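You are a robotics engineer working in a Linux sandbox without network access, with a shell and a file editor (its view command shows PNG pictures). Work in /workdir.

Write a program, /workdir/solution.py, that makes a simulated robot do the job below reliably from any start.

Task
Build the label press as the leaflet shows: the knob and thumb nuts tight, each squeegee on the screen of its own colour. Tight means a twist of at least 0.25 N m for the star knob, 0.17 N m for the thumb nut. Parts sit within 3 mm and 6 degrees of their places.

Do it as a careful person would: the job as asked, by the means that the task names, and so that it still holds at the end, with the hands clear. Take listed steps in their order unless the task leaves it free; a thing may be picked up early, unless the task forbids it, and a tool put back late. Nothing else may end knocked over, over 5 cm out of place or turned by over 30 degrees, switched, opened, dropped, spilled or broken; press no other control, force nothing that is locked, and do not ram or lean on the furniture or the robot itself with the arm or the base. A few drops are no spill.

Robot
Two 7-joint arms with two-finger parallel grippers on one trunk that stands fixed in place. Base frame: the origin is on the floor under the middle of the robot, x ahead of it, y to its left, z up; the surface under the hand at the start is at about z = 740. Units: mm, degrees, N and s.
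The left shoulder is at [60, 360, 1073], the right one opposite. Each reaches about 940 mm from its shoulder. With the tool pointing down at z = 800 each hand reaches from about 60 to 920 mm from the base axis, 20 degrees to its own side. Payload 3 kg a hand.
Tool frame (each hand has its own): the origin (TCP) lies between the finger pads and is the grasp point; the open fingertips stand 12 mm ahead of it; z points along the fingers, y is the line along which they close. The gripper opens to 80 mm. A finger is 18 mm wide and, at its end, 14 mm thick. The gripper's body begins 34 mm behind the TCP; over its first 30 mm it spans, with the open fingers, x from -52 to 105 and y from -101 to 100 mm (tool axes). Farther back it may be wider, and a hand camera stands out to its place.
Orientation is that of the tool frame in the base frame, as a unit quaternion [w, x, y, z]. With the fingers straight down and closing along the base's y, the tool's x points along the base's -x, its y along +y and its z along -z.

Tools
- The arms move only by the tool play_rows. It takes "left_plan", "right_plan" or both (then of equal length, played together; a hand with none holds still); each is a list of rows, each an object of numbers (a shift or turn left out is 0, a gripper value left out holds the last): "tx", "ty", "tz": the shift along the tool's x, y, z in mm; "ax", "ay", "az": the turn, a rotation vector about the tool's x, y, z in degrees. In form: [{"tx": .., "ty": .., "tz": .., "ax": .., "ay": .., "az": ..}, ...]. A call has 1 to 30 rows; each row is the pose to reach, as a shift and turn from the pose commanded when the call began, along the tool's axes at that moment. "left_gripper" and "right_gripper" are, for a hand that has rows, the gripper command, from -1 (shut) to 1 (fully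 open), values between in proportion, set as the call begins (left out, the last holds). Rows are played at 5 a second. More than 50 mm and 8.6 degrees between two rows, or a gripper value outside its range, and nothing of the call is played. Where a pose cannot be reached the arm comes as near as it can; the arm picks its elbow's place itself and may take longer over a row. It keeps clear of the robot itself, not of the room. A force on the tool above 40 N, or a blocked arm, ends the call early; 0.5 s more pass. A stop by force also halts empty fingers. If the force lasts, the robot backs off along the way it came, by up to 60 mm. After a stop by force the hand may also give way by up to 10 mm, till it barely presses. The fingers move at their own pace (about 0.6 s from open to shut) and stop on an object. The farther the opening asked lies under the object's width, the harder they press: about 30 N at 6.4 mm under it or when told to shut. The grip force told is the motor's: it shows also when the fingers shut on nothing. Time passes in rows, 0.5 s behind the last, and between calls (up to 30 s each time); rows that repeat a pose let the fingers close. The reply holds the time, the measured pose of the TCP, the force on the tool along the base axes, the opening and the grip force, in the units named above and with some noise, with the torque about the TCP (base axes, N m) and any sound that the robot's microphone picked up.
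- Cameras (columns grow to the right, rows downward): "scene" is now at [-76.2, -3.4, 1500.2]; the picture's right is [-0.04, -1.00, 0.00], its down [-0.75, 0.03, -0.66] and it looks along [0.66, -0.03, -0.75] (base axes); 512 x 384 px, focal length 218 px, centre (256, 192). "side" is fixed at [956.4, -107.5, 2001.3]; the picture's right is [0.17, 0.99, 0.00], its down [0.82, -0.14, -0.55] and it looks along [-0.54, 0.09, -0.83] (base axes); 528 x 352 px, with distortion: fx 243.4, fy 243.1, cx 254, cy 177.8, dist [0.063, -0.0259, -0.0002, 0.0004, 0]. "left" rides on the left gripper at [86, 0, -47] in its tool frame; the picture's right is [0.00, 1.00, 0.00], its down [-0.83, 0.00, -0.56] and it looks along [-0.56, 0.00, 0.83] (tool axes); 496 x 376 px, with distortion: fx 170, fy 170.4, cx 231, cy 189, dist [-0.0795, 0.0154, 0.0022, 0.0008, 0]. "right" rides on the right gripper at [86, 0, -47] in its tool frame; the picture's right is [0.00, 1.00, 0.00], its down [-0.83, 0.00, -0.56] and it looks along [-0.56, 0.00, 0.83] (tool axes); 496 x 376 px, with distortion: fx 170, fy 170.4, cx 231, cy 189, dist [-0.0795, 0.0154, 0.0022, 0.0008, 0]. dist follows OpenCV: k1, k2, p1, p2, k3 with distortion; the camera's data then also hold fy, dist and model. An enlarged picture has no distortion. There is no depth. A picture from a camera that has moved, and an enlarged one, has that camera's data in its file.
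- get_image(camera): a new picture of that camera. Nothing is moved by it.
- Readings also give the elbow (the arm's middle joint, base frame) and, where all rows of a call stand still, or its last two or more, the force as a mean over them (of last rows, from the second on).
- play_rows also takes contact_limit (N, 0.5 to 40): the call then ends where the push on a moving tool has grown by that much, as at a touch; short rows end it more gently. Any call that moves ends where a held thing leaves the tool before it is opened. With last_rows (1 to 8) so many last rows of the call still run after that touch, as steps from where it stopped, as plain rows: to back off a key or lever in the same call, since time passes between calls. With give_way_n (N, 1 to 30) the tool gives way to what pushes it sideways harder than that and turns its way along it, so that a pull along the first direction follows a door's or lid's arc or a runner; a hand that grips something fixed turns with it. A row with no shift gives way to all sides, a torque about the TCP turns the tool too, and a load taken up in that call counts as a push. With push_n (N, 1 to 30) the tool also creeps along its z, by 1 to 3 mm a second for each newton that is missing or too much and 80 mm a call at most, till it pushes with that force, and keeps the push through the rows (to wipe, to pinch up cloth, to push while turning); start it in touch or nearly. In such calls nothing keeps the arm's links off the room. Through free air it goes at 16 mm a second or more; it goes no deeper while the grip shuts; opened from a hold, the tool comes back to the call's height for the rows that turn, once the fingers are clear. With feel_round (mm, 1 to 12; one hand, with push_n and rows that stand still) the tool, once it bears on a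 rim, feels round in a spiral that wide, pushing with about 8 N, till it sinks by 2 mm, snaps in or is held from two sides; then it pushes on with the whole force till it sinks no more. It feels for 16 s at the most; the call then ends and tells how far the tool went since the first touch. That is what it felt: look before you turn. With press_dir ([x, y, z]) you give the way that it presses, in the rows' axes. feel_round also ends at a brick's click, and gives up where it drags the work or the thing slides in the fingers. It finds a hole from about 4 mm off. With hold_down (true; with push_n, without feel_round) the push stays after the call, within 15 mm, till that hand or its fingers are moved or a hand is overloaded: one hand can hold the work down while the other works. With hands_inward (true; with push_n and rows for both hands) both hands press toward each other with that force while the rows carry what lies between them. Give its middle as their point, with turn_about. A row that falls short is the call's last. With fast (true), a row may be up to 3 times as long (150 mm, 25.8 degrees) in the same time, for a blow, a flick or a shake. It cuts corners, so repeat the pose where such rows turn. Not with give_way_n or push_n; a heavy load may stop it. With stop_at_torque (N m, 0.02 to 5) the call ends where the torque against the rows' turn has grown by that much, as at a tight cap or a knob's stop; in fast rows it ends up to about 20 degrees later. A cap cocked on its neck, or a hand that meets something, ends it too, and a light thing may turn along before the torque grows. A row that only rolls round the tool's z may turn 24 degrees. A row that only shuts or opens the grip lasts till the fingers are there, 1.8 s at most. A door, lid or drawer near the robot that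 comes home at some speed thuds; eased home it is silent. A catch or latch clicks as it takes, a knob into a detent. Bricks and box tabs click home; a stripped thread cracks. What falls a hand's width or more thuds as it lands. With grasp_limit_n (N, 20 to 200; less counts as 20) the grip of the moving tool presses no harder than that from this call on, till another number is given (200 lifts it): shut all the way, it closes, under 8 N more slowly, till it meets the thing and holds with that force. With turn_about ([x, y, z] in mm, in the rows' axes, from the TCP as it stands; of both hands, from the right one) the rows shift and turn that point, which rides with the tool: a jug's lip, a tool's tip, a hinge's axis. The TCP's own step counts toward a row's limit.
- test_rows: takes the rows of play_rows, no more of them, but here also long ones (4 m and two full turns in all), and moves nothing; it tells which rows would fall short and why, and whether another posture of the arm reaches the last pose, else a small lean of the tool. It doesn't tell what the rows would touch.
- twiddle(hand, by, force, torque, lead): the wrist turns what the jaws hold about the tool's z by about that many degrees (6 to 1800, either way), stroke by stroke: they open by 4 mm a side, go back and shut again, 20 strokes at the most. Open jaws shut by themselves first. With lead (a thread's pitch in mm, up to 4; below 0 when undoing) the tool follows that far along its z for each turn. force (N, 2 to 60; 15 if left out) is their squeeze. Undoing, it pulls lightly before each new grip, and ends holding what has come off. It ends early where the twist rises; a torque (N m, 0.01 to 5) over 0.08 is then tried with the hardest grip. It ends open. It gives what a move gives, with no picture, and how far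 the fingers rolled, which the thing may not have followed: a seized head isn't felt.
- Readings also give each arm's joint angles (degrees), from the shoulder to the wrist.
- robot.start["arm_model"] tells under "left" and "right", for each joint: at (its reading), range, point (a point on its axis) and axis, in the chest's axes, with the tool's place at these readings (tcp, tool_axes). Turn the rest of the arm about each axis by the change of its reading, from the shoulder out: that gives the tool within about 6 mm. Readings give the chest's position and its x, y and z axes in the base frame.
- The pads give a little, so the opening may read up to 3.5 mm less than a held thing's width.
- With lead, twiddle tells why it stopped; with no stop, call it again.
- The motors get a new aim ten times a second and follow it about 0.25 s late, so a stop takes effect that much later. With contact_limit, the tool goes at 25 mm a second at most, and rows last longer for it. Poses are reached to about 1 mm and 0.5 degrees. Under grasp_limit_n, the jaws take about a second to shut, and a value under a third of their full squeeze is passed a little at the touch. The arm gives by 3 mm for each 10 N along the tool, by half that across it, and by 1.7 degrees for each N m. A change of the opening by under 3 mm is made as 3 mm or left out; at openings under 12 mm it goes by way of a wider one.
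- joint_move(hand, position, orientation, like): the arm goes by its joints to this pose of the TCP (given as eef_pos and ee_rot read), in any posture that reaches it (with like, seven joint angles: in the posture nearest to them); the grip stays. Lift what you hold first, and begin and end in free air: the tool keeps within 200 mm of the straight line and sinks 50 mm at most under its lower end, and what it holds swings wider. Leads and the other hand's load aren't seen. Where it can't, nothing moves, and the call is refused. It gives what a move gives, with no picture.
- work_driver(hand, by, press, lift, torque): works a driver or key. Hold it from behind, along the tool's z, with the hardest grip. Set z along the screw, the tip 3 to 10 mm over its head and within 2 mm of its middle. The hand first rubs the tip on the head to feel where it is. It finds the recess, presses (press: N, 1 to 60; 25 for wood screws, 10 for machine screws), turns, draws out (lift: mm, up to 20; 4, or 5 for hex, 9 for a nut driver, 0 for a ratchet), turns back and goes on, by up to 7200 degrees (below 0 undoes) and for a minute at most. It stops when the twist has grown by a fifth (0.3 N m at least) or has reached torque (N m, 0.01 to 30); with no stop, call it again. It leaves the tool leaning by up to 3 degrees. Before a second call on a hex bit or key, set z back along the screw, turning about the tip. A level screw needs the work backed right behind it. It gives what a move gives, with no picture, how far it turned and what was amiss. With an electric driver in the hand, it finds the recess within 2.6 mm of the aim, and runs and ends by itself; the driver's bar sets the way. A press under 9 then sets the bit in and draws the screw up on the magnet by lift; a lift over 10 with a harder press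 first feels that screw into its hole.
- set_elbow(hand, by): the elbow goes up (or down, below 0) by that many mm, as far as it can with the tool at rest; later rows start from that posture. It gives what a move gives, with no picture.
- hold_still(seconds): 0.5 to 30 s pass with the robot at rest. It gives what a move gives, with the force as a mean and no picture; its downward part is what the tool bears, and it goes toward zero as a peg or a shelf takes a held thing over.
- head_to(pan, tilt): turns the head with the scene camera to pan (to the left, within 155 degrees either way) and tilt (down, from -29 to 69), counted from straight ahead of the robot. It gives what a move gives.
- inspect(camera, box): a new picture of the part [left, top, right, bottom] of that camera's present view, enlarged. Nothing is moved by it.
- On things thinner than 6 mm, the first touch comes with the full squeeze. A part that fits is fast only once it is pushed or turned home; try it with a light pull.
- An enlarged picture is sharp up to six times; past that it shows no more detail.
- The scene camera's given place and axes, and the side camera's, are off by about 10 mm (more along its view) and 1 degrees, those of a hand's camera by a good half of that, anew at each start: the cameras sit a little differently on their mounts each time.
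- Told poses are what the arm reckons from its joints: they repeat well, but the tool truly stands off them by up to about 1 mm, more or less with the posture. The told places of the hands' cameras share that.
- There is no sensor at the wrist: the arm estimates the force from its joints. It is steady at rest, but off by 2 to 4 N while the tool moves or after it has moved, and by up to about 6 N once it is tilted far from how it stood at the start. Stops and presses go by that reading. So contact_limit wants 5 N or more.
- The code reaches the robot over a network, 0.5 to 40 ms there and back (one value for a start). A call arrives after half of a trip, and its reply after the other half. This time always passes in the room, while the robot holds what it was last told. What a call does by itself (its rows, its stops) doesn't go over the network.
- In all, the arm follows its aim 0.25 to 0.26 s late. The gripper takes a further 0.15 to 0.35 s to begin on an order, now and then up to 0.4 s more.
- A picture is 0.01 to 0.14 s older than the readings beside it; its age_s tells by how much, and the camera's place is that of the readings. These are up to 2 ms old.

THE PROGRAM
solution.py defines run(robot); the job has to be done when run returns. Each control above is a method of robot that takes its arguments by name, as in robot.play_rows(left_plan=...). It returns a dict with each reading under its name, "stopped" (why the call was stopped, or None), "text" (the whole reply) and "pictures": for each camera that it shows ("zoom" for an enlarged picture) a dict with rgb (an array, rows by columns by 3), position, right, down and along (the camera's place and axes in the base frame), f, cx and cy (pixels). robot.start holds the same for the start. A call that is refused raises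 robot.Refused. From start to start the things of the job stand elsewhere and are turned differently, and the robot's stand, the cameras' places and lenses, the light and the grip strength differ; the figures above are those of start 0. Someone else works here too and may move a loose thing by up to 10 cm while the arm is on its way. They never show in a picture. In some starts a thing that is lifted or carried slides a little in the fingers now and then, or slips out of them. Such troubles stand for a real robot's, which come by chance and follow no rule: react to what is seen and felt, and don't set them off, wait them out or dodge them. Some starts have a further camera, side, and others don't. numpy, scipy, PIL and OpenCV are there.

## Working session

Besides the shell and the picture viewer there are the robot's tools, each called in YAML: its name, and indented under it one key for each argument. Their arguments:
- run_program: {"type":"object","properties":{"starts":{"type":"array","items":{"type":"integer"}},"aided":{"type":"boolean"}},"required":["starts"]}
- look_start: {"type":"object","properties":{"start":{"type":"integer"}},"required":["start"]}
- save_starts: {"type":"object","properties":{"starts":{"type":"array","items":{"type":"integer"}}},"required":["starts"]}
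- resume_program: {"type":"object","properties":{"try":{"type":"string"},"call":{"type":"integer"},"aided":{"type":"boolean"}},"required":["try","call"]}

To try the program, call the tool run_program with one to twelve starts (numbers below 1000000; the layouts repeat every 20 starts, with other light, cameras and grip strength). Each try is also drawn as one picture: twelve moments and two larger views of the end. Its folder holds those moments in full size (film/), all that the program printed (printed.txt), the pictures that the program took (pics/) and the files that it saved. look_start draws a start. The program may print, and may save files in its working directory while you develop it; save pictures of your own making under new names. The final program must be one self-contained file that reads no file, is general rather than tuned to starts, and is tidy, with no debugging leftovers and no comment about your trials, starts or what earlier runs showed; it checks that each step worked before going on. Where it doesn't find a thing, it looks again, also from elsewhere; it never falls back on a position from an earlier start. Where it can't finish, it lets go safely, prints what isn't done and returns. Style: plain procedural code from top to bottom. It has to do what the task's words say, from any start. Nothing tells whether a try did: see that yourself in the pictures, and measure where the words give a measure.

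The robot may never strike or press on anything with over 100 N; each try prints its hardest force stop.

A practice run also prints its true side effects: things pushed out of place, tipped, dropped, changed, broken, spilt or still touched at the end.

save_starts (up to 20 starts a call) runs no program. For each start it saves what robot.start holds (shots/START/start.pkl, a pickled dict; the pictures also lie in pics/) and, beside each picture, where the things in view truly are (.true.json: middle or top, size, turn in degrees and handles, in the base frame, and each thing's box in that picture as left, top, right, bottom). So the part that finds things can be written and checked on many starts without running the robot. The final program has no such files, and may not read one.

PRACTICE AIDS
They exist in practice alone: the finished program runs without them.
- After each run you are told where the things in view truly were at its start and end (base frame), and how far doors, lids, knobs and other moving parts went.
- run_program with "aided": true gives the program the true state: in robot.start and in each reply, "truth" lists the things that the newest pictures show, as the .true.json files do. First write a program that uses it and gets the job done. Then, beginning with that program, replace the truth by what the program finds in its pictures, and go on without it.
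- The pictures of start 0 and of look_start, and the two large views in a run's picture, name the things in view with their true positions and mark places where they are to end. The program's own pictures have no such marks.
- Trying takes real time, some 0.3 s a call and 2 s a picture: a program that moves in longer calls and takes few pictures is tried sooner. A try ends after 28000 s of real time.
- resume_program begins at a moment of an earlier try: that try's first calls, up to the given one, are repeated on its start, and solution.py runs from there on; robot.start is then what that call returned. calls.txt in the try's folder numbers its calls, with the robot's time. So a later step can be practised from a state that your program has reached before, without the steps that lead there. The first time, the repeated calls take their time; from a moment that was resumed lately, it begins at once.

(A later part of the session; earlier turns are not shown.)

run_program:
  starts: [20,22,24,25,27,28,30,32,33,34,36,37]
  aided: true

```text
start 20: the program ran to its end; ended at 2257 s after 993 calls; force stops 1, the hardest at 40 N; side effects: none; picture: runs/019_start20/film.png
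truly, at the start (base frame, mm): press base middle [660.0, -7.0, 793.0], turned -72.0 degrees; label platen middle [737.0, -407.0, 771.0], turned -85.0 degrees; spacer tube middle [648.0, -425.0, 764.0], turned -85.0 degrees; brass ring middle [544.0, -213.0, 754.0], turned -85.0 degrees; white collar middle [550.0, -283.0, 753.0], turned -85.0 degrees; cross hub middle [678.0, -267.0, 764.0], turned -85.0 degrees; lock pin middle [568.0, -432.0, 774.0], turned -85.0 degrees; black label screen middle [693.0, 423.0, 762.0], turned -84.0 degrees; black label squeegee middle [674.0, 206.0, 769.0], turned 6.0 degrees; red label screen middle [706.0, 306.0, 762.0], turned -84.0 degrees; red label squeegee middle [753.0, 215.0, 769.0], turned 6.0 degrees; yellow label screen middle [528.0, 405.0, 762.0], turned -84.0 degrees; yellow label squeegee middle [515.0, 188.0, 769.0], turned 6.0 degrees; blue label screen middle [541.0, 288.0, 762.0], turned -84.0 degrees; blue label squeegee middle [594.0, 197.0, 769.0], turned 6.0 degrees; star knob middle [552.0, -358.0, 759.0], turned -85.0 degrees
truly, at the end (base frame, mm): press base middle [534.0, -14.0, 793.0], turned -83.0 degrees; label platen middle [461.0, -22.0, 775.0], turned -83.0 degrees; spacer tube middle [583.0, -8.0, 768.0], turned -47.0 degrees; brass ring middle [584.0, -8.0, 788.0], turned -77.0 degrees; white collar middle [583.0, -9.0, 827.0], turned -78.0 degrees; cross hub middle [584.0, -7.0, 808.0], turned -83.0 degrees; lock pin middle [552.0, -48.0, 796.0], turned -51.0 degrees; black label screen middle [488.0, -20.0, 814.0], turned -83.0 degrees; black label squeegee middle [422.0, -27.0, 835.0], turned -83.0 degrees; red label screen middle [593.0, -102.0, 814.0], turned 5.0 degrees; red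 label squeegee middle [599.0, -169.0, 835.0], turned 5.0 degrees; yellow label screen middle [679.0, 3.0, 814.0], turned 97.0 degrees; yellow label squeegee middle [745.0, 11.0, 835.0], turned -84.0 degrees; blue label screen middle [569.0, 88.0, 814.0], turned -170.0 degrees; blue label squeegee middle [592.0, 197.0, 769.0], turned 6.0 degrees; star knob middle [583.0, -8.0, 841.0], turned -75.0 degrees
The label press is built.

start 22: the program ran to its end; ended at 1148 s after 866 calls; force stops 0; side effects: none; picture: runs/019_start22/film.png
truly, at the start (base frame, mm): press base middle [657.0, -10.0, 793.0], turned -99.0 degrees; label platen middle [715.0, -402.0, 771.0], turned -95.0 degrees; spacer tube middle [624.0, -404.0, 764.0], turned -95.0 degrees; brass ring middle [559.0, -178.0, 754.0], turned -95.0 degrees; white collar middle [553.0, -248.0, 753.0], turned -95.0 degrees; cross hub middle [681.0, -254.0, 764.0], turned -95.0 degrees; lock pin middle [545.0, -397.0, 774.0], turned -95.0 degrees; black label screen middle [696.0, 451.0, 762.0], turned -83.0 degrees; black label squeegee middle [679.0, 233.0, 769.0], turned 7.0 degrees; red label screen middle [710.0, 334.0, 762.0], turned -83.0 degrees; red label squeegee middle [758.0, 243.0, 769.0], turned 7.0 degrees; yellow label screen middle [531.0, 431.0, 762.0], turned -83.0 degrees; yellow label squeegee middle [520.0, 214.0, 769.0], turned 7.0 degrees; blue label screen middle [545.0, 314.0, 762.0], turned -83.0 degrees; blue label squeegee middle [599.0, 224.0, 769.0], turned 7.0 degrees; star knob middle [541.0, -322.0, 759.0], turned -95.0 degrees
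truly, at the end (base frame, mm): press base middle [534.0, -17.0, 793.0], turned -92.0 degrees; label platen middle [461.0, -14.0, 775.0], turned -92.0 degrees; spacer tube middle [584.0, -18.0, 768.0], turned -65.0 degrees; brass ring middle [584.0, -17.0, 788.0], turned -100.0 degrees; white collar middle [584.0, -19.0, 827.0], turned -68.0 degrees; cross hub middle [584.0, -18.0, 808.0], turned -93.0 degrees; lock pin middle [546.0, -52.0, 796.0], turned -67.0 degrees; black label screen middle [696.0, 451.0, 762.0], turned -83.0 degrees; black label squeegee middle [679.0, 233.0, 769.0], turned 7.0 degrees; red label screen middle [710.0, 334.0, 762.0], turned -83.0 degrees; red label squeegee middle [758.0, 243.0, 769.0], turned 7.0 degrees; yellow label screen middle [531.0, 431.0, 762.0], turned -83.0 degrees; yellow label squeegee middle [520.0, 214.0, 769.0], turned 7.0 degrees; blue label screen middle [545.0, 314.0, 762.0], turned -83.0 degrees; blue label squeegee middle [599.0, 224.0, 769.0], turned 7.0 degrees; star knob middle [546.0, -263.0, 759.0], turned 84.0 degrees
Stopped: the knob could not be fitted
Not done: knob, red screen, yellow screen, black screen, blue screen, red nut, yellow nut, black nut, blue nut, red squeegee, yellow squeegee, black s

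start 24: the program ran to its end; ended at 2289 s after 850 calls; force stops 0; side effects: none; picture: runs/019_start24/film.png
truly, at the start (base frame, mm): press base middle [633.0, -28.0, 793.0], turned -110.0 degrees; label platen middle [717.0, -451.0, 771.0], turned -94.0 degrees; spacer tube middle [626.0, -455.0, 764.0], turned -94.0 degrees; brass ring middle [556.0, -230.0, 754.0], turned -94.0 degrees; white collar middle [551.0, -300.0, 753.0], turned -94.0 degrees; cross hub middle [679.0, -303.0, 764.0], turned -94.0 degrees; lock pin middle [547.0, -450.0, 774.0], turned -94.0 degrees; black label screen middle [696.0, 450.0, 762.0], turned -88.0 degrees; black label squeegee middle [662.0, 234.0, 769.0], turned 2.0 degrees; red label screen middle [701.0, 332.0, 762.0], turned -88.0 degrees; red label squeegee middle [742.0, 237.0, 769.0], turned 2.0 degrees; yellow label screen middle [530.0, 443.0, 762.0], turned -88.0 degrees; yellow label squeegee middle [502.0, 228.0, 769.0], turned 2.0 degrees; blue label screen middle [535.0, 325.0, 762.0], turned -88.0 degrees; blue label squeegee middle [582.0, 231.0, 769.0], turned 2.0 degrees; star knob middle [542.0, -374.0, 759.0], turned -94.0 degrees
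truly, at the end (base frame, mm): press base middle [536.0, -19.0, 793.0], turned -97.0 degrees; label platen middle [464.0, -10.0, 775.0], turned -7.0 degrees; spacer tube middle [586.0, -25.0, 768.0], turned -73.0 degrees; brass ring middle [586.0, -25.0, 788.0], turned -104.0 degrees; white collar middle [586.0, -26.0, 827.0], turned -62.0 degrees; cross hub middle [586.0, -25.0, 808.0], turned -97.0 degrees; lock pin middle [547.0, -56.0, 796.0], turned -71.0 degrees; black label screen middle [492.0, -14.0, 814.0], turned -97.0 degrees; black label squeegee middle [662.0, 234.0, 769.0], turned 2.0 degrees; red label screen middle [576.0, -120.0, 814.0], turned -7.0 degrees; red label squeegee middle [568.0, -186.0, 835.0], turned -7.0 degrees; yellow label screen middle [682.0, -36.0, 814.0], turned 83.0 degrees; yellow label squeegee middle [502.0, 228.0, 769.0], turned 2.0 degrees; blue label screen middle [598.0, 70.0, 814.0], turned 173.0 degrees; blue label squeegee middle [582.0, 231.0, 769.0], turned 2.0 degrees; star knob middle [586.0, -25.0, 841.0], turned -26.0 degrees
Stopped: the yellow squeegee could not be fitted
Not done: yellow squeegee, black squeegee, blue squeegee

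start 25: the program ran to its end; ended at 1738 s after 789 calls; force stops 2, the hardest at 40 N; side effects: none; picture: runs/019_start25/film.png
truly, at the start (base frame, mm): press base middle [586.0, -14.0, 793.0], turned -70.0 degrees; label platen middle [728.0, -453.0, 771.0], turned -93.0 degrees; spacer tube middle [638.0, -458.0, 764.0], turned -93.0 degrees; brass ring middle [564.0, -234.0, 754.0], turned -93.0 degrees; white collar middle [561.0, -304.0, 753.0], turned -93.0 degrees; cross hub middle [689.0, -306.0, 764.0], turned -93.0 degrees; lock pin middle [558.0, -454.0, 774.0], turned -93.0 degrees; black label screen middle [711.0, 427.0, 762.0], turned -89.0 degrees; black label squeegee middle [673.0, 212.0, 769.0], turned 1.0 degrees; red label screen middle [714.0, 309.0, 762.0], turned -89.0 degrees; red label squeegee middle [753.0, 214.0, 769.0], turned 1.0 degrees; yellow label screen middle [545.0, 424.0, 762.0], turned -89.0 degrees; yellow label squeegee middle [513.0, 209.0, 769.0], turned 1.0 degrees; blue label screen middle [548.0, 306.0, 762.0], turned -89.0 degrees; blue label squeegee middle [593.0, 211.0, 769.0], turned 1.0 degrees; star knob middle [552.0, -379.0, 759.0], turned -93.0 degrees
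truly, at the end (base frame, mm): press base middle [539.0, 2.0, 793.0], turned -76.0 degrees; label platen middle [467.0, -15.0, 775.0], turned -76.0 degrees; spacer tube middle [587.0, 13.0, 768.0], turned -50.0 degrees; brass ring middle [587.0, 15.0, 788.0], turned -87.0 degrees; white collar middle [588.0, 15.0, 827.0], turned -49.0 degrees; cross hub middle [588.0, 14.0, 808.0], turned -76.0 degrees; lock pin middle [561.0, -29.0, 796.0], turned -91.0 degrees; black label screen middle [495.0, -8.0, 814.0], turned -76.0 degrees; black label squeegee middle [673.0, 212.0, 769.0], turned 1.0 degrees; red label screen middle [610.0, -79.0, 814.0], turned 14.0 degrees; red label squeegee middle [753.0, 214.0, 769.0], turned 1.0 degrees; yellow label screen middle [681.0, 36.0, 814.0], turned 103.0 degrees; yellow label squeegee middle [513.0, 209.0, 769.0], turned 1.0 degrees; blue label screen middle [565.0, 107.0, 814.0], turned -167.0 degrees; blue label squeegee middle [593.0, 211.0, 769.0], turned 1.0 degrees; star knob middle [587.0, 14.0, 841.0], turned -70.0 degrees
Stopped: the black nut could not be fitted
Not done: black nut, blue nut, red squeegee, yellow squeegee, black squeegee, blue squeegee

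start 27: the program ran to its end; ended at 2442 s after 950 calls; force stops 0; side effects: none; picture: runs/019_start27/film.png
truly, at the start (base frame, mm): press base middle [663.0, 3.0, 793.0], turned -74.0 degrees; label platen middle [737.0, -408.0, 771.0], turned -88.0 degrees; spacer tube middle [648.0, -422.0, 764.0], turned -88.0 degrees; brass ring middle [554.0, -205.0, 754.0], turned -88.0 degrees; white collar middle [557.0, -275.0, 753.0], turned -88.0 degrees; cross hub middle [685.0, -265.0, 764.0], turned -88.0 degrees; lock pin middle [568.0, -425.0, 774.0], turned -88.0 degrees; black label screen middle [704.0, 429.0, 762.0], turned -92.0 degrees; black label squeegee middle [651.0, 217.0, 769.0], turned -2.0 degrees; red label screen middle [699.0, 311.0, 762.0], turned -92.0 degrees; red label squeegee middle [731.0, 213.0, 769.0], turned -2.0 degrees; yellow label screen middle [538.0, 436.0, 762.0], turned -92.0 degrees; yellow label squeegee middle [492.0, 223.0, 769.0], turned -2.0 degrees; blue label screen middle [533.0, 318.0, 762.0], turned -92.0 degrees; blue label squeegee middle [572.0, 220.0, 769.0], turned -2.0 degrees; star knob middle [555.0, -350.0, 759.0], turned -88.0 degrees
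truly, at the end (base frame, mm): press base middle [536.0, -13.0, 793.0], turned -84.0 degrees; label platen middle [462.0, -21.0, 775.0], turned -80.0 degrees; spacer tube middle [585.0, -8.0, 768.0], turned -44.0 degrees; brass ring middle [586.0, -8.0, 788.0], turned -81.0 degrees; white collar middle [586.0, -8.0, 827.0], turned -85.0 degrees; cross hub middle [586.0, -8.0, 808.0], turned -86.0 degrees; lock pin middle [553.0, -46.0, 796.0], turned -57.0 degrees; black label screen middle [492.0, -17.0, 814.0], turned -83.0 degrees; black label squeegee middle [427.0, -26.0, 835.0], turned -83.0 degrees; red label screen middle [594.0, -103.0, 814.0], turned 4.0 degrees; red label squeegee middle [599.0, -170.0, 835.0], turned 4.0 degrees; yellow label screen middle [682.0, 2.0, 814.0], turned 97.0 degrees; yellow label squeegee middle [747.0, 10.0, 835.0], turned -83.0 degrees; blue label screen middle [578.0, 88.0, 814.0], turned -175.0 degrees; blue label squeegee middle [573.0, 154.0, 835.0], turned 5.0 degrees; star knob middle [586.0, -8.0, 841.0], turned -72.0 degrees
The label press is built.

start 28: the program ran to its end; ended at 1821 s after 957 calls; force stops 0; side effects: none; picture: runs/019_start28/film.png
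truly, at the start (base frame, mm): press base middle [657.0, -36.0, 793.0], turned -115.0 degrees; label platen middle [740.0, -426.0, 771.0], turned -89.0 degrees; spacer tube middle [650.0, -438.0, 764.0], turned -89.0 degrees; brass ring middle [560.0, -220.0, 754.0], turned -89.0 degrees; white collar middle [562.0, -290.0, 753.0], turned -89.0 degrees; cross hub middle [690.0, -282.0, 764.0], turned -89.0 degrees; lock pin middle [571.0, -440.0, 774.0], turned -89.0 degrees; black label screen middle [686.0, 419.0, 762.0], turned -85.0 degrees; black label squeegee middle [662.0, 202.0, 769.0], turned 5.0 degrees; red label screen middle [697.0, 302.0, 762.0], turned -85.0 degrees; red label squeegee middle [742.0, 209.0, 769.0], turned 5.0 degrees; yellow label screen middle [521.0, 404.0, 762.0], turned -85.0 degrees; yellow label squeegee middle [503.0, 188.0, 769.0], turned 5.0 degrees; blue label screen middle [531.0, 287.0, 762.0], turned -85.0 degrees; blue label squeegee middle [583.0, 195.0, 769.0], turned 5.0 degrees; star knob middle [559.0, -365.0, 759.0], turned -89.0 degrees
truly, at the end (base frame, mm): press base middle [505.0, -6.0, 793.0], turned -104.0 degrees; label platen middle [433.0, 12.0, 775.0], turned -14.0 degrees; spacer tube middle [553.0, -18.0, 768.0], turned -63.0 degrees; brass ring middle [553.0, -18.0, 788.0], turned -112.0 degrees; white collar middle [553.0, -17.0, 827.0], turned -109.0 degrees; cross hub middle [554.0, -18.0, 808.0], turned -103.0 degrees; lock pin middle [511.0, -44.0, 796.0], turned -79.0 degrees; black label screen middle [460.0, 5.0, 814.0], turned -104.0 degrees; black label squeegee middle [662.0, 202.0, 769.0], turned 5.0 degrees; red label screen middle [531.0, -110.0, 814.0], turned -14.0 degrees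; red label squeegee middle [742.0, 209.0, 769.0], turned 5.0 degrees; yellow label screen middle [648.0, -38.0, 814.0], turned 79.0 degrees; yellow label squeegee middle [503.0, 188.0, 769.0], turned 5.0 degrees; blue label screen middle [575.0, 75.0, 814.0], turned 167.0 degrees; blue label squeegee middle [583.0, 195.0, 769.0], turned 5.0 degrees; star knob middle [553.0, -18.0, 841.0], turned -37.0 degrees
Stopped: the red nut could not be fitted
Not done: red nut, yellow nut, black nut, blue nut, red squeegee, yellow squeegee, black squeegee, blue squeegee

start 30: the program ran to its end; ended at 2393 s after 921 calls; force stops 0; side effects: none; picture: runs/019_start30/film.png
truly, at the start (base frame, mm): press base middle [583.0, 9.0, 793.0], turned -84.0 degrees; label platen middle [716.0, -443.0, 771.0], turned -96.0 degrees; spacer tube middle [625.0, -443.0, 764.0], turned -96.0 degrees; brass ring middle [564.0, -216.0, 754.0], turned -96.0 degrees; white collar middle [556.0, -285.0, 753.0], turned -96.0 degrees; cross hub middle [684.0, -294.0, 764.0], turned -96.0 degrees; lock pin middle [546.0, -435.0, 774.0], turned -96.0 degrees; black label screen middle [682.0, 420.0, 762.0], turned -87.0 degrees; black label squeegee middle [652.0, 204.0, 769.0], turned 3.0 degrees; red label screen middle [689.0, 302.0, 762.0], turned -87.0 degrees; red label squeegee middle [732.0, 209.0, 769.0], turned 3.0 degrees; yellow label screen middle [516.0, 410.0, 762.0], turned -87.0 degrees; yellow label squeegee middle [492.0, 194.0, 769.0], turned 3.0 degrees; blue label screen middle [524.0, 292.0, 762.0], turned -87.0 degrees; blue label squeegee middle [572.0, 199.0, 769.0], turned 3.0 degrees; star knob middle [544.0, -359.0, 759.0], turned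 -96.0 degrees
truly, at the end (base frame, mm): press base middle [536.0, -16.0, 793.0], turned -85.0 degrees; label platen middle [462.0, -23.0, 775.0], turned -85.0 degrees; spacer tube middle [586.0, -12.0, 768.0], turned -54.0 degrees; brass ring middle [585.0, -12.0, 788.0], turned -94.0 degrees; white collar middle [585.0, -13.0, 827.0], turned -62.0 degrees; cross hub middle [586.0, -11.0, 808.0], turned -87.0 degrees; lock pin middle [553.0, -50.0, 796.0], turned -92.0 degrees; black label screen middle [489.0, -17.0, 814.0], turned -87.0 degrees; black label squeegee middle [423.0, -20.0, 835.0], turned -87.0 degrees; red label screen middle [591.0, -108.0, 814.0], turned 3.0 degrees; red label squeegee middle [596.0, -174.0, 835.0], turned 4.0 degrees; yellow label screen middle [682.0, -5.0, 814.0], turned 95.0 degrees; yellow label squeegee middle [748.0, 1.0, 835.0], turned -84.0 degrees; blue label screen middle [582.0, 84.0, 814.0], turned -179.0 degrees; blue label squeegee middle [580.0, 150.0, 835.0], turned 1.0 degrees; star knob middle [586.0, -12.0, 841.0], turned -71.0 degrees
The label press is built.

start 32: the program ran to its end; ended at 2521 s after 992 calls; force stops 1, the hardest at 40 N; side effects: none; picture: runs/019_start32/film.png
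truly, at the start (base frame, mm): press base middle [652.0, -13.0, 793.0], turned -91.0 degrees; label platen middle [709.0, -449.0, 771.0], turned -90.0 degrees; spacer tube middle [619.0, -459.0, 764.0], turned -90.0 degrees; brass ring middle [534.0, -239.0, 754.0], turned -90.0 degrees; white collar middle [534.0, -309.0, 753.0], turned -90.0 degrees; cross hub middle [662.0, -304.0, 764.0], turned -90.0 degrees; lock pin middle [539.0, -459.0, 774.0], turned -90.0 degrees; black label screen middle [707.0, 426.0, 762.0], turned -89.0 degrees; black label squeegee middle [669.0, 211.0, 769.0], turned 1.0 degrees; red label screen middle [710.0, 308.0, 762.0], turned -89.0 degrees; red label squeegee middle [749.0, 213.0, 769.0], turned 1.0 degrees; yellow label screen middle [541.0, 422.0, 762.0], turned -89.0 degrees; yellow label squeegee middle [509.0, 207.0, 769.0], turned 1.0 degrees; blue label screen middle [544.0, 304.0, 762.0], turned -89.0 degrees; blue label squeegee middle [589.0, 209.0, 769.0], turned 1.0 degrees; star knob middle [529.0, -384.0, 759.0], turned -90.0 degrees
truly, at the end (base frame, mm): press base middle [541.0, -18.0, 793.0], turned -91.0 degrees; label platen middle [468.0, -17.0, 775.0], turned -91.0 degrees; spacer tube middle [591.0, -19.0, 768.0], turned -55.0 degrees; brass ring middle [591.0, -18.0, 788.0], turned -99.0 degrees; white collar middle [591.0, -19.0, 827.0], turned -62.0 degrees; cross hub middle [592.0, -18.0, 808.0], turned -92.0 degrees; lock pin middle [555.0, -53.0, 796.0], turned -60.0 degrees; black label screen middle [497.0, -14.0, 814.0], turned -93.0 degrees; black label squeegee middle [430.0, -9.0, 835.0], turned -93.0 degrees; red label screen middle [586.0, -113.0, 814.0], turned -5.0 degrees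; red label squeegee middle [580.0, -180.0, 835.0], turned -5.0 degrees; yellow label screen middle [687.0, -21.0, 814.0], turned 89.0 degrees; yellow label squeegee middle [753.0, -22.0, 835.0], turned -91.0 degrees; blue label screen middle [597.0, 77.0, 814.0], turned 177.0 degrees; blue label squeegee middle [601.0, 143.0, 835.0], turned -3.0 degrees; star knob middle [591.0, -18.0, 841.0], turned -80.0 degrees
The label press is built.

start 33: the program ran to its end; ended at 2411 s after 958 calls; force stops 0; side effects: none; picture: runs/019_start33/film.png
truly, at the start (base frame, mm): press base middle [643.0, 2.0, 793.0], turned -59.0 degrees; label platen middle [741.0, -433.0, 771.0], turned -88.0 degrees; spacer tube middle [652.0, -446.0, 764.0], turned -88.0 degrees; brass ring middle [559.0, -229.0, 754.0], turned -88.0 degrees; white collar middle [561.0, -299.0, 753.0], turned -88.0 degrees; cross hub middle [689.0, -290.0, 764.0], turned -88.0 degrees; lock pin middle [572.0, -449.0, 774.0], turned -88.0 degrees; black label screen middle [695.0, 432.0, 762.0], turned -86.0 degrees; black label squeegee middle [666.0, 215.0, 769.0], turned 4.0 degrees; red label screen middle [703.0, 314.0, 762.0], turned -86.0 degrees; red label squeegee middle [746.0, 221.0, 769.0], turned 4.0 degrees; yellow label screen middle [529.0, 421.0, 762.0], turned -86.0 degrees; yellow label squeegee middle [506.0, 205.0, 769.0], turned 4.0 degrees; blue label screen middle [537.0, 303.0, 762.0], turned -86.0 degrees; blue label squeegee middle [586.0, 210.0, 769.0], turned 4.0 degrees; star knob middle [559.0, -374.0, 759.0], turned -88.0 degrees
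truly, at the end (base frame, mm): press base middle [533.0, -21.0, 793.0], turned -72.0 degrees; label platen middle [463.0, -44.0, 775.0], turned -71.0 degrees; spacer tube middle [581.0, -5.0, 768.0], turned -66.0 degrees; brass ring middle [581.0, -5.0, 788.0], turned -112.0 degrees; white collar middle [581.0, -6.0, 827.0], turned -102.0 degrees; cross hub middle [581.0, -5.0, 808.0], turned -74.0 degrees; lock pin middle [557.0, -50.0, 796.0], turned -40.0 degrees; black label screen middle [490.0, -34.0, 814.0], turned -71.0 degrees; black label squeegee middle [426.0, -55.0, 835.0], turned -71.0 degrees; red label screen middle [610.0, -96.0, 814.0], turned 19.0 degrees; red label squeegee middle [630.0, -159.0, 835.0], turned 19.0 degrees; yellow label screen middle [673.0, 21.0, 814.0], turned 106.0 degrees; yellow label squeegee middle [737.0, 39.0, 835.0], turned 106.0 degrees; blue label screen middle [553.0, 87.0, 814.0], turned -163.0 degrees; blue label squeegee middle [535.0, 150.0, 835.0], turned 17.0 degrees; star knob middle [581.0, -5.0, 841.0], turned -64.0 degrees
The label press is built.

start 34: the program ran to its end; ended at 1928 s after 973 calls; force stops 0; side effects: none; picture: runs/019_start34/film.png
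truly, at the start (base frame, mm): press base middle [612.0, 17.0, 793.0], turned -58.0 degrees; label platen middle [730.0, -406.0, 771.0], turned -88.0 degrees; spacer tube middle [641.0, -419.0, 764.0], turned -88.0 degrees; brass ring middle [550.0, -201.0, 754.0], turned -88.0 degrees; white collar middle [552.0, -271.0, 753.0], turned -88.0 degrees; cross hub middle [680.0, -262.0, 764.0], turned -88.0 degrees; lock pin middle [561.0, -421.0, 774.0], turned -88.0 degrees; black label screen middle [700.0, 420.0, 762.0], turned -89.0 degrees; black label squeegee middle [660.0, 206.0, 769.0], turned 1.0 degrees; red label screen middle [702.0, 302.0, 762.0], turned -89.0 degrees; red label squeegee middle [740.0, 207.0, 769.0], turned 1.0 degrees; yellow label screen middle [534.0, 418.0, 762.0], turned -89.0 degrees; yellow label squeegee middle [500.0, 203.0, 769.0], turned 1.0 degrees; blue label screen middle [536.0, 300.0, 762.0], turned -89.0 degrees; blue label squeegee middle [580.0, 204.0, 769.0], turned 1.0 degrees; star knob middle [549.0, -346.0, 759.0], turned -88.0 degrees
truly, at the end (base frame, mm): press base middle [496.0, -44.0, 793.0], turned -74.0 degrees; label platen middle [424.0, -64.0, 775.0], turned -73.0 degrees; spacer tube middle [544.0, -30.0, 768.0], turned -62.0 degrees; brass ring middle [544.0, -30.0, 788.0], turned -113.0 degrees; white collar middle [543.0, -30.0, 827.0], turned -111.0 degrees; cross hub middle [544.0, -30.0, 808.0], turned -74.0 degrees; lock pin middle [520.0, -75.0, 796.0], turned -58.0 degrees; black label screen middle [452.0, -56.0, 814.0], turned -75.0 degrees; black label squeegee middle [660.0, 206.0, 769.0], turned 1.0 degrees; red label screen middle [571.0, -121.0, 814.0], turned 18.0 degrees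; red label squeegee middle [740.0, 207.0, 769.0], turned 1.0 degrees; yellow label screen middle [635.0, -3.0, 814.0], turned 107.0 degrees; yellow label squeegee middle [500.0, 203.0, 769.0], turned 1.0 degrees; blue label screen middle [518.0, 63.0, 814.0], turned -164.0 degrees; blue label squeegee middle [580.0, 204.0, 769.0], turned 1.0 degrees; star knob middle [544.0, -30.0, 841.0], turned -56.0 degrees
Stopped: the red nut could not be fitted
Not done: red nut, yellow nut, black nut, blue nut, red squeegee, yellow squeegee, black squeegee, blue squeegee

start 36: the program ran to its end; ended at 2145 s after 898 calls; force stops 0; side effects: none; picture: runs/019_start36/film.png
truly, at the start (base frame, mm): press base middle [652.0, -45.0, 793.0], turned -67.0 degrees; label platen middle [728.0, -442.0, 771.0], turned -93.0 degrees; spacer tube middle [638.0, -447.0, 764.0], turned -93.0 degrees; brass ring middle [565.0, -223.0, 754.0], turned -93.0 degrees; white collar middle [561.0, -293.0, 753.0], turned -93.0 degrees; cross hub middle [689.0, -295.0, 764.0], turned -93.0 degrees; lock pin middle [558.0, -443.0, 774.0], turned -93.0 degrees; black label screen middle [681.0, 438.0, 762.0], turned -82.0 degrees; black label squeegee middle [669.0, 220.0, 769.0], turned 8.0 degrees; red label screen middle [697.0, 321.0, 762.0], turned -82.0 degrees; red label squeegee middle [748.0, 231.0, 769.0], turned 8.0 degrees; yellow label screen middle [516.0, 414.0, 762.0], turned -82.0 degrees; yellow label squeegee middle [510.0, 197.0, 769.0], turned 8.0 degrees; blue label screen middle [533.0, 297.0, 762.0], turned -82.0 degrees; blue label squeegee middle [589.0, 208.0, 769.0], turned 8.0 degrees; star knob middle [552.0, -367.0, 759.0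], turned -93.0 degrees
truly, at the end (base frame, mm): press base middle [536.0, -25.0, 793.0], turned -87.0 degrees; label platen middle [462.0, -29.0, 775.0], turned -87.0 degrees; spacer tube middle [586.0, -22.0, 768.0], turned -60.0 degrees; brass ring middle [586.0, -23.0, 788.0], turned -95.0 degrees; white collar middle [586.0, -23.0, 827.0], turned -60.0 degrees; cross hub middle [586.0, -23.0, 808.0], turned -88.0 degrees; lock pin middle [552.0, -59.0, 796.0], turned -61.0 degrees; black label screen middle [491.0, -26.0, 814.0], turned -89.0 degrees; black label squeegee middle [425.0, -28.0, 835.0], turned -89.0 degrees; red label screen middle [590.0, -118.0, 814.0], turned 2.0 degrees; red label squeegee middle [593.0, -185.0, 835.0], turned 2.0 degrees; yellow label screen middle [682.0, -19.0, 814.0], turned 93.0 degrees; yellow label squeegee middle [748.0, -16.0, 835.0], turned -88.0 degrees; blue label screen middle [582.0, 72.0, 814.0], turned -178.0 degrees; blue label squeegee middle [578.0, 138.0, 835.0], turned 2.0 degrees; star knob middle [586.0, -23.0, 841.0], turned -70.0 degrees
The label press is built.

start 37: the program ran to its end; ended at 2202 s after 877 calls; force stops 0; side effects: none; picture: runs/019_start37/film.png
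truly, at the start (base frame, mm): press base middle [593.0, 23.0, 793.0], turned -91.0 degrees; label platen middle [738.0, -435.0, 771.0], turned -83.0 degrees; spacer tube middle [650.0, -456.0, 764.0], turned -83.0 degrees; brass ring middle [541.0, -247.0, 754.0], turned -83.0 degrees; white collar middle [549.0, -316.0, 753.0], turned -83.0 degrees; cross hub middle [675.0, -297.0, 764.0], turned -83.0 degrees; lock pin middle [571.0, -465.0, 774.0], turned -83.0 degrees; black label screen middle [684.0, 440.0, 762.0], turned -88.0 degrees; black label squeegee middle [650.0, 224.0, 769.0], turned 2.0 degrees; red label screen middle [689.0, 322.0, 762.0], turned -88.0 degrees; red label squeegee middle [730.0, 227.0, 769.0], turned 2.0 degrees; yellow label screen middle [519.0, 433.0, 762.0], turned -88.0 degrees; yellow label squeegee middle [490.0, 217.0, 769.0], turned 2.0 degrees; blue label screen middle [523.0, 315.0, 762.0], turned -88.0 degrees; blue label squeegee middle [570.0, 221.0, 769.0], turned 2.0 degrees; star knob middle [552.0, -391.0, 759.0], turned -83.0 degrees
truly, at the end (base frame, mm): press base middle [535.0, -14.0, 793.0], turned -86.0 degrees; label platen middle [461.0, -20.0, 775.0], turned -86.0 degrees; spacer tube middle [585.0, -11.0, 768.0], turned -49.0 degrees; brass ring middle [585.0, -11.0, 788.0], turned -80.0 degrees; white collar middle [585.0, -10.0, 827.0], turned -79.0 degrees; cross hub middle [585.0, -10.0, 808.0], turned -86.0 degrees; lock pin middle [552.0, -48.0, 796.0], turned -52.0 degrees; black label screen middle [490.0, -17.0, 814.0], turned -86.0 degrees; black label squeegee middle [425.0, -22.0, 835.0], turned -86.0 degrees; red label screen middle [593.0, -106.0, 814.0], turned 4.0 degrees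; red label squeegee middle [598.0, -172.0, 835.0], turned 4.0 degrees; yellow label screen middle [681.0, -3.0, 814.0], turned 95.0 degrees; yellow label squeegee middle [747.0, 3.0, 835.0], turned -84.0 degrees; blue label screen middle [579.0, 85.0, 814.0], turned -176.0 degrees; blue label squeegee middle [574.0, 151.0, 835.0], turned 5.0 degrees; star knob middle [585.0, -10.0, 841.0], turned -80.0 degrees
The label press is built.
```

```bash
cd /workdir
for s in 20 22 24 25 27 28 30 32 33 34 36 37; do echo "== $s offsets $(grep -c OFFSET runs/019_start$s/log.txt) $(tail -1 runs/019_start$s/log.txt)"; grep PRINT runs/019_start$s/log.txt | cut -c1-130 | sed 's/PRINT //; s/stopped in row [0-9]* ([a-z]* hand)://' | awk '{k=$0; sub(/^[^ ]* /,"",k); if(k==p){n++} else {if(n)print "   x" n+1; print; n=0}; p=k}' ; done
```

```text
== 20 offsets 18 [993|2257] end; cpu 96.95 pics 163
[667|1593] black nut: turning the black nut, the force on the tool passed its limit at 40 N (the readings are from after the
[986|2247] blue squeegee: the blue squeegee could not be gripped
[993|2257] The label press is built.
== 22 offsets 6 [866|1148] end; cpu 116.76 pics 187
[320|473] knob: the right hand was  the held thing left the tool; the commanded pose is now th
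[402|572] knob: the knob could not be gripped
   x7
[863|1142] Stopped: the knob could not be fitted
[866|1148] Not done: knob, red screen, yellow screen, black screen, blue screen, red nut, yellow nut, black nut, blue nut, r
== 24 offsets 0 [850|2289] end; cpu 105.16 pics 142
[776|2181] yellow squeegee: there is no room to grip the yellow squeegee
   x8
[848|2286] Stopped: the yellow squeegee could not be fitted
[850|2289] Not done: yellow squeegee, black squeegee, blue squeegee
== 25 offsets 0 [789|1738] end; cpu 127.18 pics 155
[112|214] base: the right hand was  the force on the tool passed its limit at 40 N (the readin
[673|1579] black nut: turning the black nut, the force on the tool passed its limit at 40 N (the readings are from after the
[693|1601] black nut: there is no room to grip the black nut
   x7
[786|1731] Stopped: the black nut could not be fitted
[789|1738] Not done: black nut, blue nut, red squeegee, yellow squeegee, black squeegee, blue squeegee
== 27 offsets 0 [950|2442] end; cpu 109.92 pics 165
[341|515] pin: the pin was not found
[950|2442] The label press is built.
== 28 offsets 12 [957|1820] end; cpu 331.23 pics 205
[598|1153] red nut: turning the red nut, the grip shut on nothing
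[694|1271] red nut: the red nut could not be gripped
[774|1398] red nut: the base was not found
   x6
[947|1800] Stopped: the red nut could not be fitted
[957|1820] Not done: red nut, yellow nut, black nut, blue nut, red squeegee, yellow squeegee, black squeegee, blue squeegee
== 30 offsets 19 [921|2393] end; cpu 101.30 pics 151
[921|2393] The label press is built.
== 32 offsets 19 [992|2521] end; cpu 99.63 pics 159
[62|135] base: the right hand was  the force on the tool passed its limit at 40 N (the reading
[324|467] knob: the right hand was  the held thing left the tool; the commanded pose is now th
[558|977] red nut: the right hand was  the held thing left the tool; the commanded pose is now
[992|2521] The label press is built.
== 33 offsets 19 [958|2410] end; cpu 112.95 pics 164
[958|2410] The label press is built.
== 34 offsets 12 [973|1928] end; cpu 335.04 pics 211
[612|1262] red nut: turning the red nut, the grip shut on nothing
[700|1364] red nut: the red nut could not be gripped
[793|1507] red nut: the base was not found
   x6
[964|1911] Stopped: the red nut could not be fitted
[973|1928] Not done: red nut, yellow nut, black nut, blue nut, red squeegee, yellow squeegee, black squeegee, blue squeegee
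== 36 offsets 0 [898|2145] end; cpu 106.29 pics 146
[61|135] base: the right hand was  the held thing left the tool; the commanded pose is now th
[898|2145] The label press is built.
== 37 offsets 0 [877|2202] end; cpu 99.37 pics 150
[314|471] knob: the right hand was  the held thing left the tool; the commanded pose is now th
[877|2202] The label press is built.
```

```bash
cd /workdir; echo "--- feel stats"; grep -h -E "OFFSET|engaged\?|FEEL|^\S+ height" runs/019_start30/log.txt | cut -c1-230 | sed 's/^\S* //' | head -60
```

```text
--- feel stats
OFFSET platen [1.54 1.58 0.  ] 0
engaged? platen 21.01 [ 2.6 -1.1 -0.6]
height platen inf sup 0.26 <-0.14 -0.37 7.40 | -0.71 -0.04 -0.03>
FEEL ['stopped in row 2 (right hand): it sank and bears again, or is held from two sides; the commanded pose is now the measured one'] stopped in row 2 (right hand): it sank and bears again, or is held from two sides; th
engaged? platen -0.39 [ 2.5  0.4 -1.7]
height platen -0.23 sup 1.00 <-0.12 -0.22 -0.23 | 0.04 0.05 0.17>
OFFSET spacer [ 1.12 -1.09  0.  ] 0
engaged? spacer 34.07 [0.5 2.9 1.5]
height spacer 0.46 sup 0.97 <-0.31 0.52 0.46 | -0.05 0.14 0.00>
OFFSET ring [-2.2  -0.12  0.  ] 0
engaged? ring 20.99 [ 4.9 -1.5  1.5]
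height ring -0.04 sup 0.95 <0.16 -0.62 -0.04 | 0.38 0.15 -0.00>
OFFSET hub [-1.64  0.11  0.  ] 0
engaged? hub -0.42 [ 2.6 -2.7 -1.4]
height hub -0.64 sup 0.84 <-0.48 -0.77 -0.64 | -0.13 0.02 0.00>
OFFSET pin [0.02 2.22 0.  ] 0
engaged? pin -0.52 [ 0.7 -4.5  1.2]
height pin -1.52 sup 0.83 <-0.32 0.14 -1.52 | -0.67 -1.07 0.00>
OFFSET collar [ 0.81 -1.73  0.  ] 0
engaged? collar 5.31 [1.1 1.2 0.3]
height collar 5.02 sup 1.00 <1.08 0.63 5.02 | -0.34 0.46 -0.00>
FEEL ['stopped in row 2 (right hand): it sank and bears again, or is held from two sides; the commanded pose is now the measured one'] stopped in row 2 (right hand): it sank and bears again, or is held from two sides; th
engaged? collar 0.21 [ 3.2 -0.4 -0.5]
height collar -0.57 sup 0.97 <1.10 -0.39 -0.57 | 0.35 0.63 -0.00>
OFFSET knob [-1.71 -0.89  0.  ] 0
engaged? knob 7.74 [ 4.8 -1.7 -0.8]
height knob -0.40 sup 0.88 <0.84 -1.03 -0.40 | -0.46 0.11 -15.46>
OFFSET red screen [1.45 1.16 0.  ] 0
engaged? red screen 20.10 [-0.3 -2.4  1.5]
height red screen inf sup 0.36 <-0.32 0.18 7.79 | -0.78 -1.96 0.79>
FEEL ['stopped in row 2 (left hand): it sank and bears again, or is held from two sides; the commanded pose is now the measured one'] stopped in row 2 (left hand): it sank and bears again, or is held from two sides; the 
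engaged? red screen -0.40 [-0.8 -2.9  1.9]
height red screen -0.45 sup 0.78 <0.58 -0.79 -0.45 | -0.59 -0.40 -0.07>
OFFSET yellow screen [-1.54 -0.57  0.  ] 0
engaged? yellow screen 11.42 [ 1.2 -1.7  4.6]
height yellow screen 10.81 sup 0.76 <-1.01 -0.17 10.81 | 0.32 0.27 -0.14>
FEEL ['stopped in row 2 (left hand): it sank and bears again, or is held from two sides; the commanded pose is now the measured one'] stopped in row 2 (left hand): it sank and bears again, or is held from two sides; the 
engaged? yellow screen -0.48 [-2.1 -0.9  2. ]
height yellow screen 0.86 sup 0.60 <-0.17 0.24 0.86 | 0.86 1.72 -0.15>
OFFSET black screen [-0.  0.  0.] 2.50
engaged? black screen 11.40 [ 0.2 -1.   2.5]
height black screen 10.43 sup 0.78 <0.87 0.04 10.43 | 1.07 0.60 1.33>
FEEL [] None <520.30 -16.10 814.20 | -179.77 -6.12 1.98> [1.5 5.8 8.5]
engaged? black screen -0.80 [1.3 5.7 8.6]
height black screen -0.83 sup 0.66 <0.61 -0.85 -0.83 | 0.17 -0.23 -0.21>
OFFSET blue screen [-0.  0.  0.] -2.50
engaged? blue screen -0.39 [ 2.2 -1.1  4.3]
height blue screen inf sup 0.55 <0.06 -0.49 -2.28 | -0.52 -2.25 -0.21>
height blue screen -0.13 sup 0.77 <-1.13 0.52 -0.13 | -0.65 0.86 -2.42>
OFFSET red nut [-1.36 -0.74  0.  ] 0
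engaged? red nut 10.65 [ 1.3 -1.   0.6]
height red nut 10.77 sup 0.90 <-1.35 0.50 10.77 | -0.44 -1.20 0.00>
FEEL ['stopped in row 2 (right hand): it sank and bears again, or is held from two sides; the commanded pose is now the measured one'] stopped in row 2 (right hand): it sank and bears again, or is held from two sides; t
engaged? red nut 5.45 [0.7 0.  1.2]
height red nut 0.65 sup 0.78 <-0.77 0.22 0.65 | 1.00 -0.54 -0.00>
OFFSET yellow nut [ 1.59 -0.01  0.  ] 0
engaged? yellow nut 5.57 [-2.1 -2.   1.5]
height yellow nut 0.24 sup 0.82 <-0.74 0.25 0.24 | 1.55 -1.01 0.00>
OFFSET black nut [-0.95 -1.54  0.  ] 0
engaged? black nut 10.93 [ 3.8 -1.3 -0.2]
```

```bash
cd /workdir; grep -h -E "twiddle|UNDO|== state .*(nut|knob)" runs/019_start36/log.txt runs/019_start25/log.txt | sed "s/'fingers rolled: //; s/'stopped: the twist at the wrist rose to the torque asked for'/TQ/; s/'strokes: /s/" | cut -c1-150; grep -h -A1 UNDO runs/019_start*/log.txt | grep twiddle | cut -c1-200
```

```text
[326|501] == state knob
[355|563] twiddle 360 15 0.34 [360.0', s4'] [-0.37  0.1  22.46] 33 57.50 0.10
[360|619] twiddle 720 15 0.34 [720.0', s6'] [-0.37  0.3  15.76] 33 57.80 -0.09
[363|671] twiddle 720 15 0.34 [720.0', s6'] [-1.17  0.   15.76] 32 57.80 0.08
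[368|712] twiddle 720 15 0.34 [371.0', s5', TQ] [-0.77  0.5  16.46] 69 57.50 -0.08
[371|727] twiddle 90 60 0.48 [1.0', s2', TQ] [-0.67  1.1  15.36] 65 55.40 0.04
[528|951] == state red nut
[557|1004] twiddle 360 15 0.24 [360.0', s3'] [ 0.03 -1.03 19.27] -87 38.10 -0.20
[560|1054] twiddle 720 15 0.24 [720.0', s5'] [-0.37 -0.13 18.87] -87 38.10 0.01
[563|1105] twiddle 720 15 0.24 [720.0', s5'] [ 0.03 -0.73 17.97] -87 37.70 0.08
[566|1150] twiddle 720 15 0.24 [384.0', s5', TQ] [ 0.03 -0.63 18.67] 62 37.40 0.02
[569|1168] twiddle 90 60 0.34 [90.0', s3'] [ 1.03 -1.03 17.87] -27 37.40 -0.01
[574|1189] twiddle 90 60 0.34 [90.0', s2'] [-0.37 -1.23 18.07] -56 37.40 -0.03
[579|1194] == state yellow nut
[608|1256] twiddle 360 15 0.24 [360.0', s4'] [ 0.36  0.51 20.31] 3 38.10 0.03
[613|1310] twiddle 720 15 0.24 [720.0', s6'] [-0.24  0.01 18.71] 3 38.10 -0.03
[616|1362] twiddle 720 15 0.24 [720.0', s6'] [-0.44  0.01 18.61] 3 37.70 -0.03
[619|1399] twiddle 720 15 0.24 [361.0', s5', TQ] [ 0.06  0.01 18.31] 33 37.40 0.09
[622|1410] twiddle 90 60 0.34 [90.0', s2'] [ 0.06  0.01 17.61] -56 36.40 -0.05
[625|1427] twiddle 90 60 0.34 [90.0', s2'] [ 0.06 -0.09 17.81] -86 37.40 -0.06
[630|1432] == state black nut
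[663|1499] twiddle 360 15 0.24 [360.0', s4'] [-0.84  0.59 20.2 ] 2 38.10 0.08
[670|1554] twiddle 720 15 0.24 [720.0', s6'] [-0.94  0.29 18.5 ] 2 38.10 0.09
[673|1606] twiddle 720 15 0.24 [720.0', s6'] [-1.14  0.19 17.3 ] 2 38.10 -0.10
[676|1681] twiddle 720 15 0.24 [479.0', s10', TQ] [-0.54  0.39 18.6 ] 151 37.40 -0.04
[681|1694] twiddle 90 60 0.34 [90.0', s2'] [-1.54 -0.81 17.8 ] 62 36.40 -0.11
[684|1712] twiddle 90 60 0.34 [90.0', s3'] [-1.04  0.69 18.1 ] -27 36.40 0.03
[689|1717] == state blue nut
[722|1774] twiddle 360 15 0.24 [360.0', s3'] [-0.15  0.06 20.49] -87 38.10 -0.10
[725|1825] twiddle 720 15 0.24 [720.0', s5'] [-0.35 -0.34 18.39] -87 38.10 -0.07
[728|1875] twiddle 720 15 0.24 [720.0', s5'] [-0.15 -0.14 18.39] -88 37.70 -0.12
[731|1920] twiddle 720 15 0.24 [378.0', s5', TQ] [-0.25 -0.04 18.59] 67 37.40 -0.09
[734|1931] twiddle 90 60 0.34 [90.0', s2'] [-0.45 -0.24 17.59] -23 36.70 0.11
[737|1949] twiddle 90 60 0.34 [90.0', s2'] [ 0.05 -0.14 17.69] -53 36.70 -0.06
[349|535] == state knob
[378|599] twiddle 360 15 0.34 ['stops so far: 1, the hardest at 40 N', 360.0', s4'] [-0.12  0.29 21.36] 37 57.40 -0.05
[381|655] twiddle 720 15 0.34 ['stops so far: 1, the hardest at 40 N', 720.0', s6'] [-0.12  0.39 15.66] 38 57.70 -0.12
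[384|711] twiddle 720 15 0.34 ['stops so far: 1, the hardest at 40 N', 720.0', s6'] [ 0.18  0.79 13.76] 37 57.70 -0.01
[389|754] twiddle 720 15 0.34 ['stops so far: 1, the hardest at 40 N', 364.0', s5', TQ] [ 0.28  0.99 16.86] 69 57.00 -0.08
[392|771] twiddle 90 60 0.48 ['stops so far: 1, the hardest at 40 N', 38.0', s2', TQ] [-2.02  0.09 15.46] 25 56.10 -0.01
[541|981] == state red nut
[570|1037] twiddle 360 15 0.24 ['stops so far: 1, the hardest at 40 N', 360.0', s3'] [-0.65  0.66 18.32] -84 38.10 -0.11
[575|1093] twiddle 720 15 0.24 ['stops so far: 1, the hardest at 40 N', 720.0', s5'] [-0.55  0.46 18.12] -84 38.10 -0.12
[578|1146] twiddle 720 15 0.24 ['stops so far: 1, the hardest at 40 N', 720.0', s5'] [-0.25 -0.34 17.32] -85 38.10 -0.04
[581|1196] twiddle 720 15 0.24 ['stops so far: 1, the hardest at 40 N', 420.0', s5', TQ] [-0.45  0.16 19.22] 36 37.20 -0.14
[584|1211] twiddle 90 60 0.34 ['stops so far: 1, the hardest at 40 N', 1.0', s2', TQ] [-0.45  0.26 17.82] 28 36.30 0.06
[589|1216] == state yellow nut
[620|1280] twiddle 360 15 0.24 ['stops so far: 1, the hardest at 40 N', 360.0', s4'] [-0.24  0.38 19.6 ] 7 38.10 -0.21
[623|1334] twiddle 720 15 0.24 ['stops so far: 1, the hardest at 40 N', 720.0', s6'] [ 0.46  0.28 17.6 ] 6 37.80 -0.02
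[628|1390] twiddle 720 15 0.24 ['stops so far: 1, the hardest at 40 N', 720.0', s6'] [ 0.26  0.38 17.4 ] 6 37.80 -0.05
[631|1454] twiddle 720 15 0.24 ['stops so far: 1, the hardest at 40 N', 570.0', s7'] [ 0.26 -0.12 17.4 ] 37 37.20 0.06
[634|1468] twiddle 720 15 0.24 ['stops so far: 1, the hardest at 40 N', 2.0', s2', TQ] [ 0.06 -0.12 19.3 ] 33 37.50 -0.05
[637|1483] twiddle 90 60 0.34 ['stops so far: 1, the hardest at 40 N', 1.0', s2', TQ] [ 0.56  0.48 17.9 ] 28 36.30 0.00
[642|1488] == state black nut
[673|1579] twiddle 360 15 0.24 ['stops so far: 2, the hardest at 40 N', 'stopped: the force on the tool passed its limit at 40 N (the readings are fro
[393|788] twiddle -40 60 0.33 ['fingers rolled: -40.0', 'strokes: 1'] [-0.73 -0.08 16.03] 82 55.30 0.09
```

```bash
cd /workdir; for s in 20 22 24 25 27 28 30 32 33 34 36 37; do grep -B2 -A4 UNDO runs/019_start$s/log.txt | grep -E "twiddle|UNDO" | sed "s/'fingers rolled: //; s/'stopped: the twist at the wrist rose to the torque asked for'/TQ/; s/'strokes: /s/; s/^/$s /" | cut -c1-120; done; echo; grep -h "twiddle 90" runs/019_start*/log.txt | sed "s/'stops so far[^']*', //; s/'fingers rolled: //; s/'stopped: the twist at the wrist rose to the torque asked for'/TQ/" | awk '{print $5, ($0~/TQ/)?"TQ":"slip"}' | sort | uniq -c; grep -h SOUND runs/019*/log.txt | cut -d' ' -f2- | sort | uniq -c
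```

```text
34 [389|765] twiddle 720 15 0.34 [433.0', s7', TQ] [-0.63  0.82 16.63] 73 57.10 0.22
34 [392|782] twiddle 90 60 0.48 [28.0', s2', TQ] [-0.93 -0.08 15.83] 42 56.30 0.13
34 [392|782] UNDO TEST
34 [393|788] twiddle -40 60 0.33 [-40.0', s1'] [-0.73 -0.08 16.03] 82 55.30 0.09
34 [394|802] twiddle 360 15 0.34 [17.0', s2', TQ] [-0.83 -0.08 15.93] 53 55.30 0.08
34 [397|816] twiddle 90 60 0.48 [1.0', s2', TQ] [-0.03  0.62 15.13] 51 56.60 0.09

     22 0.34 TQ
     25 0.34 slip
     11 0.48 TQ
      3 0.48 slip
      2   SOUND ['heard: thud']
```

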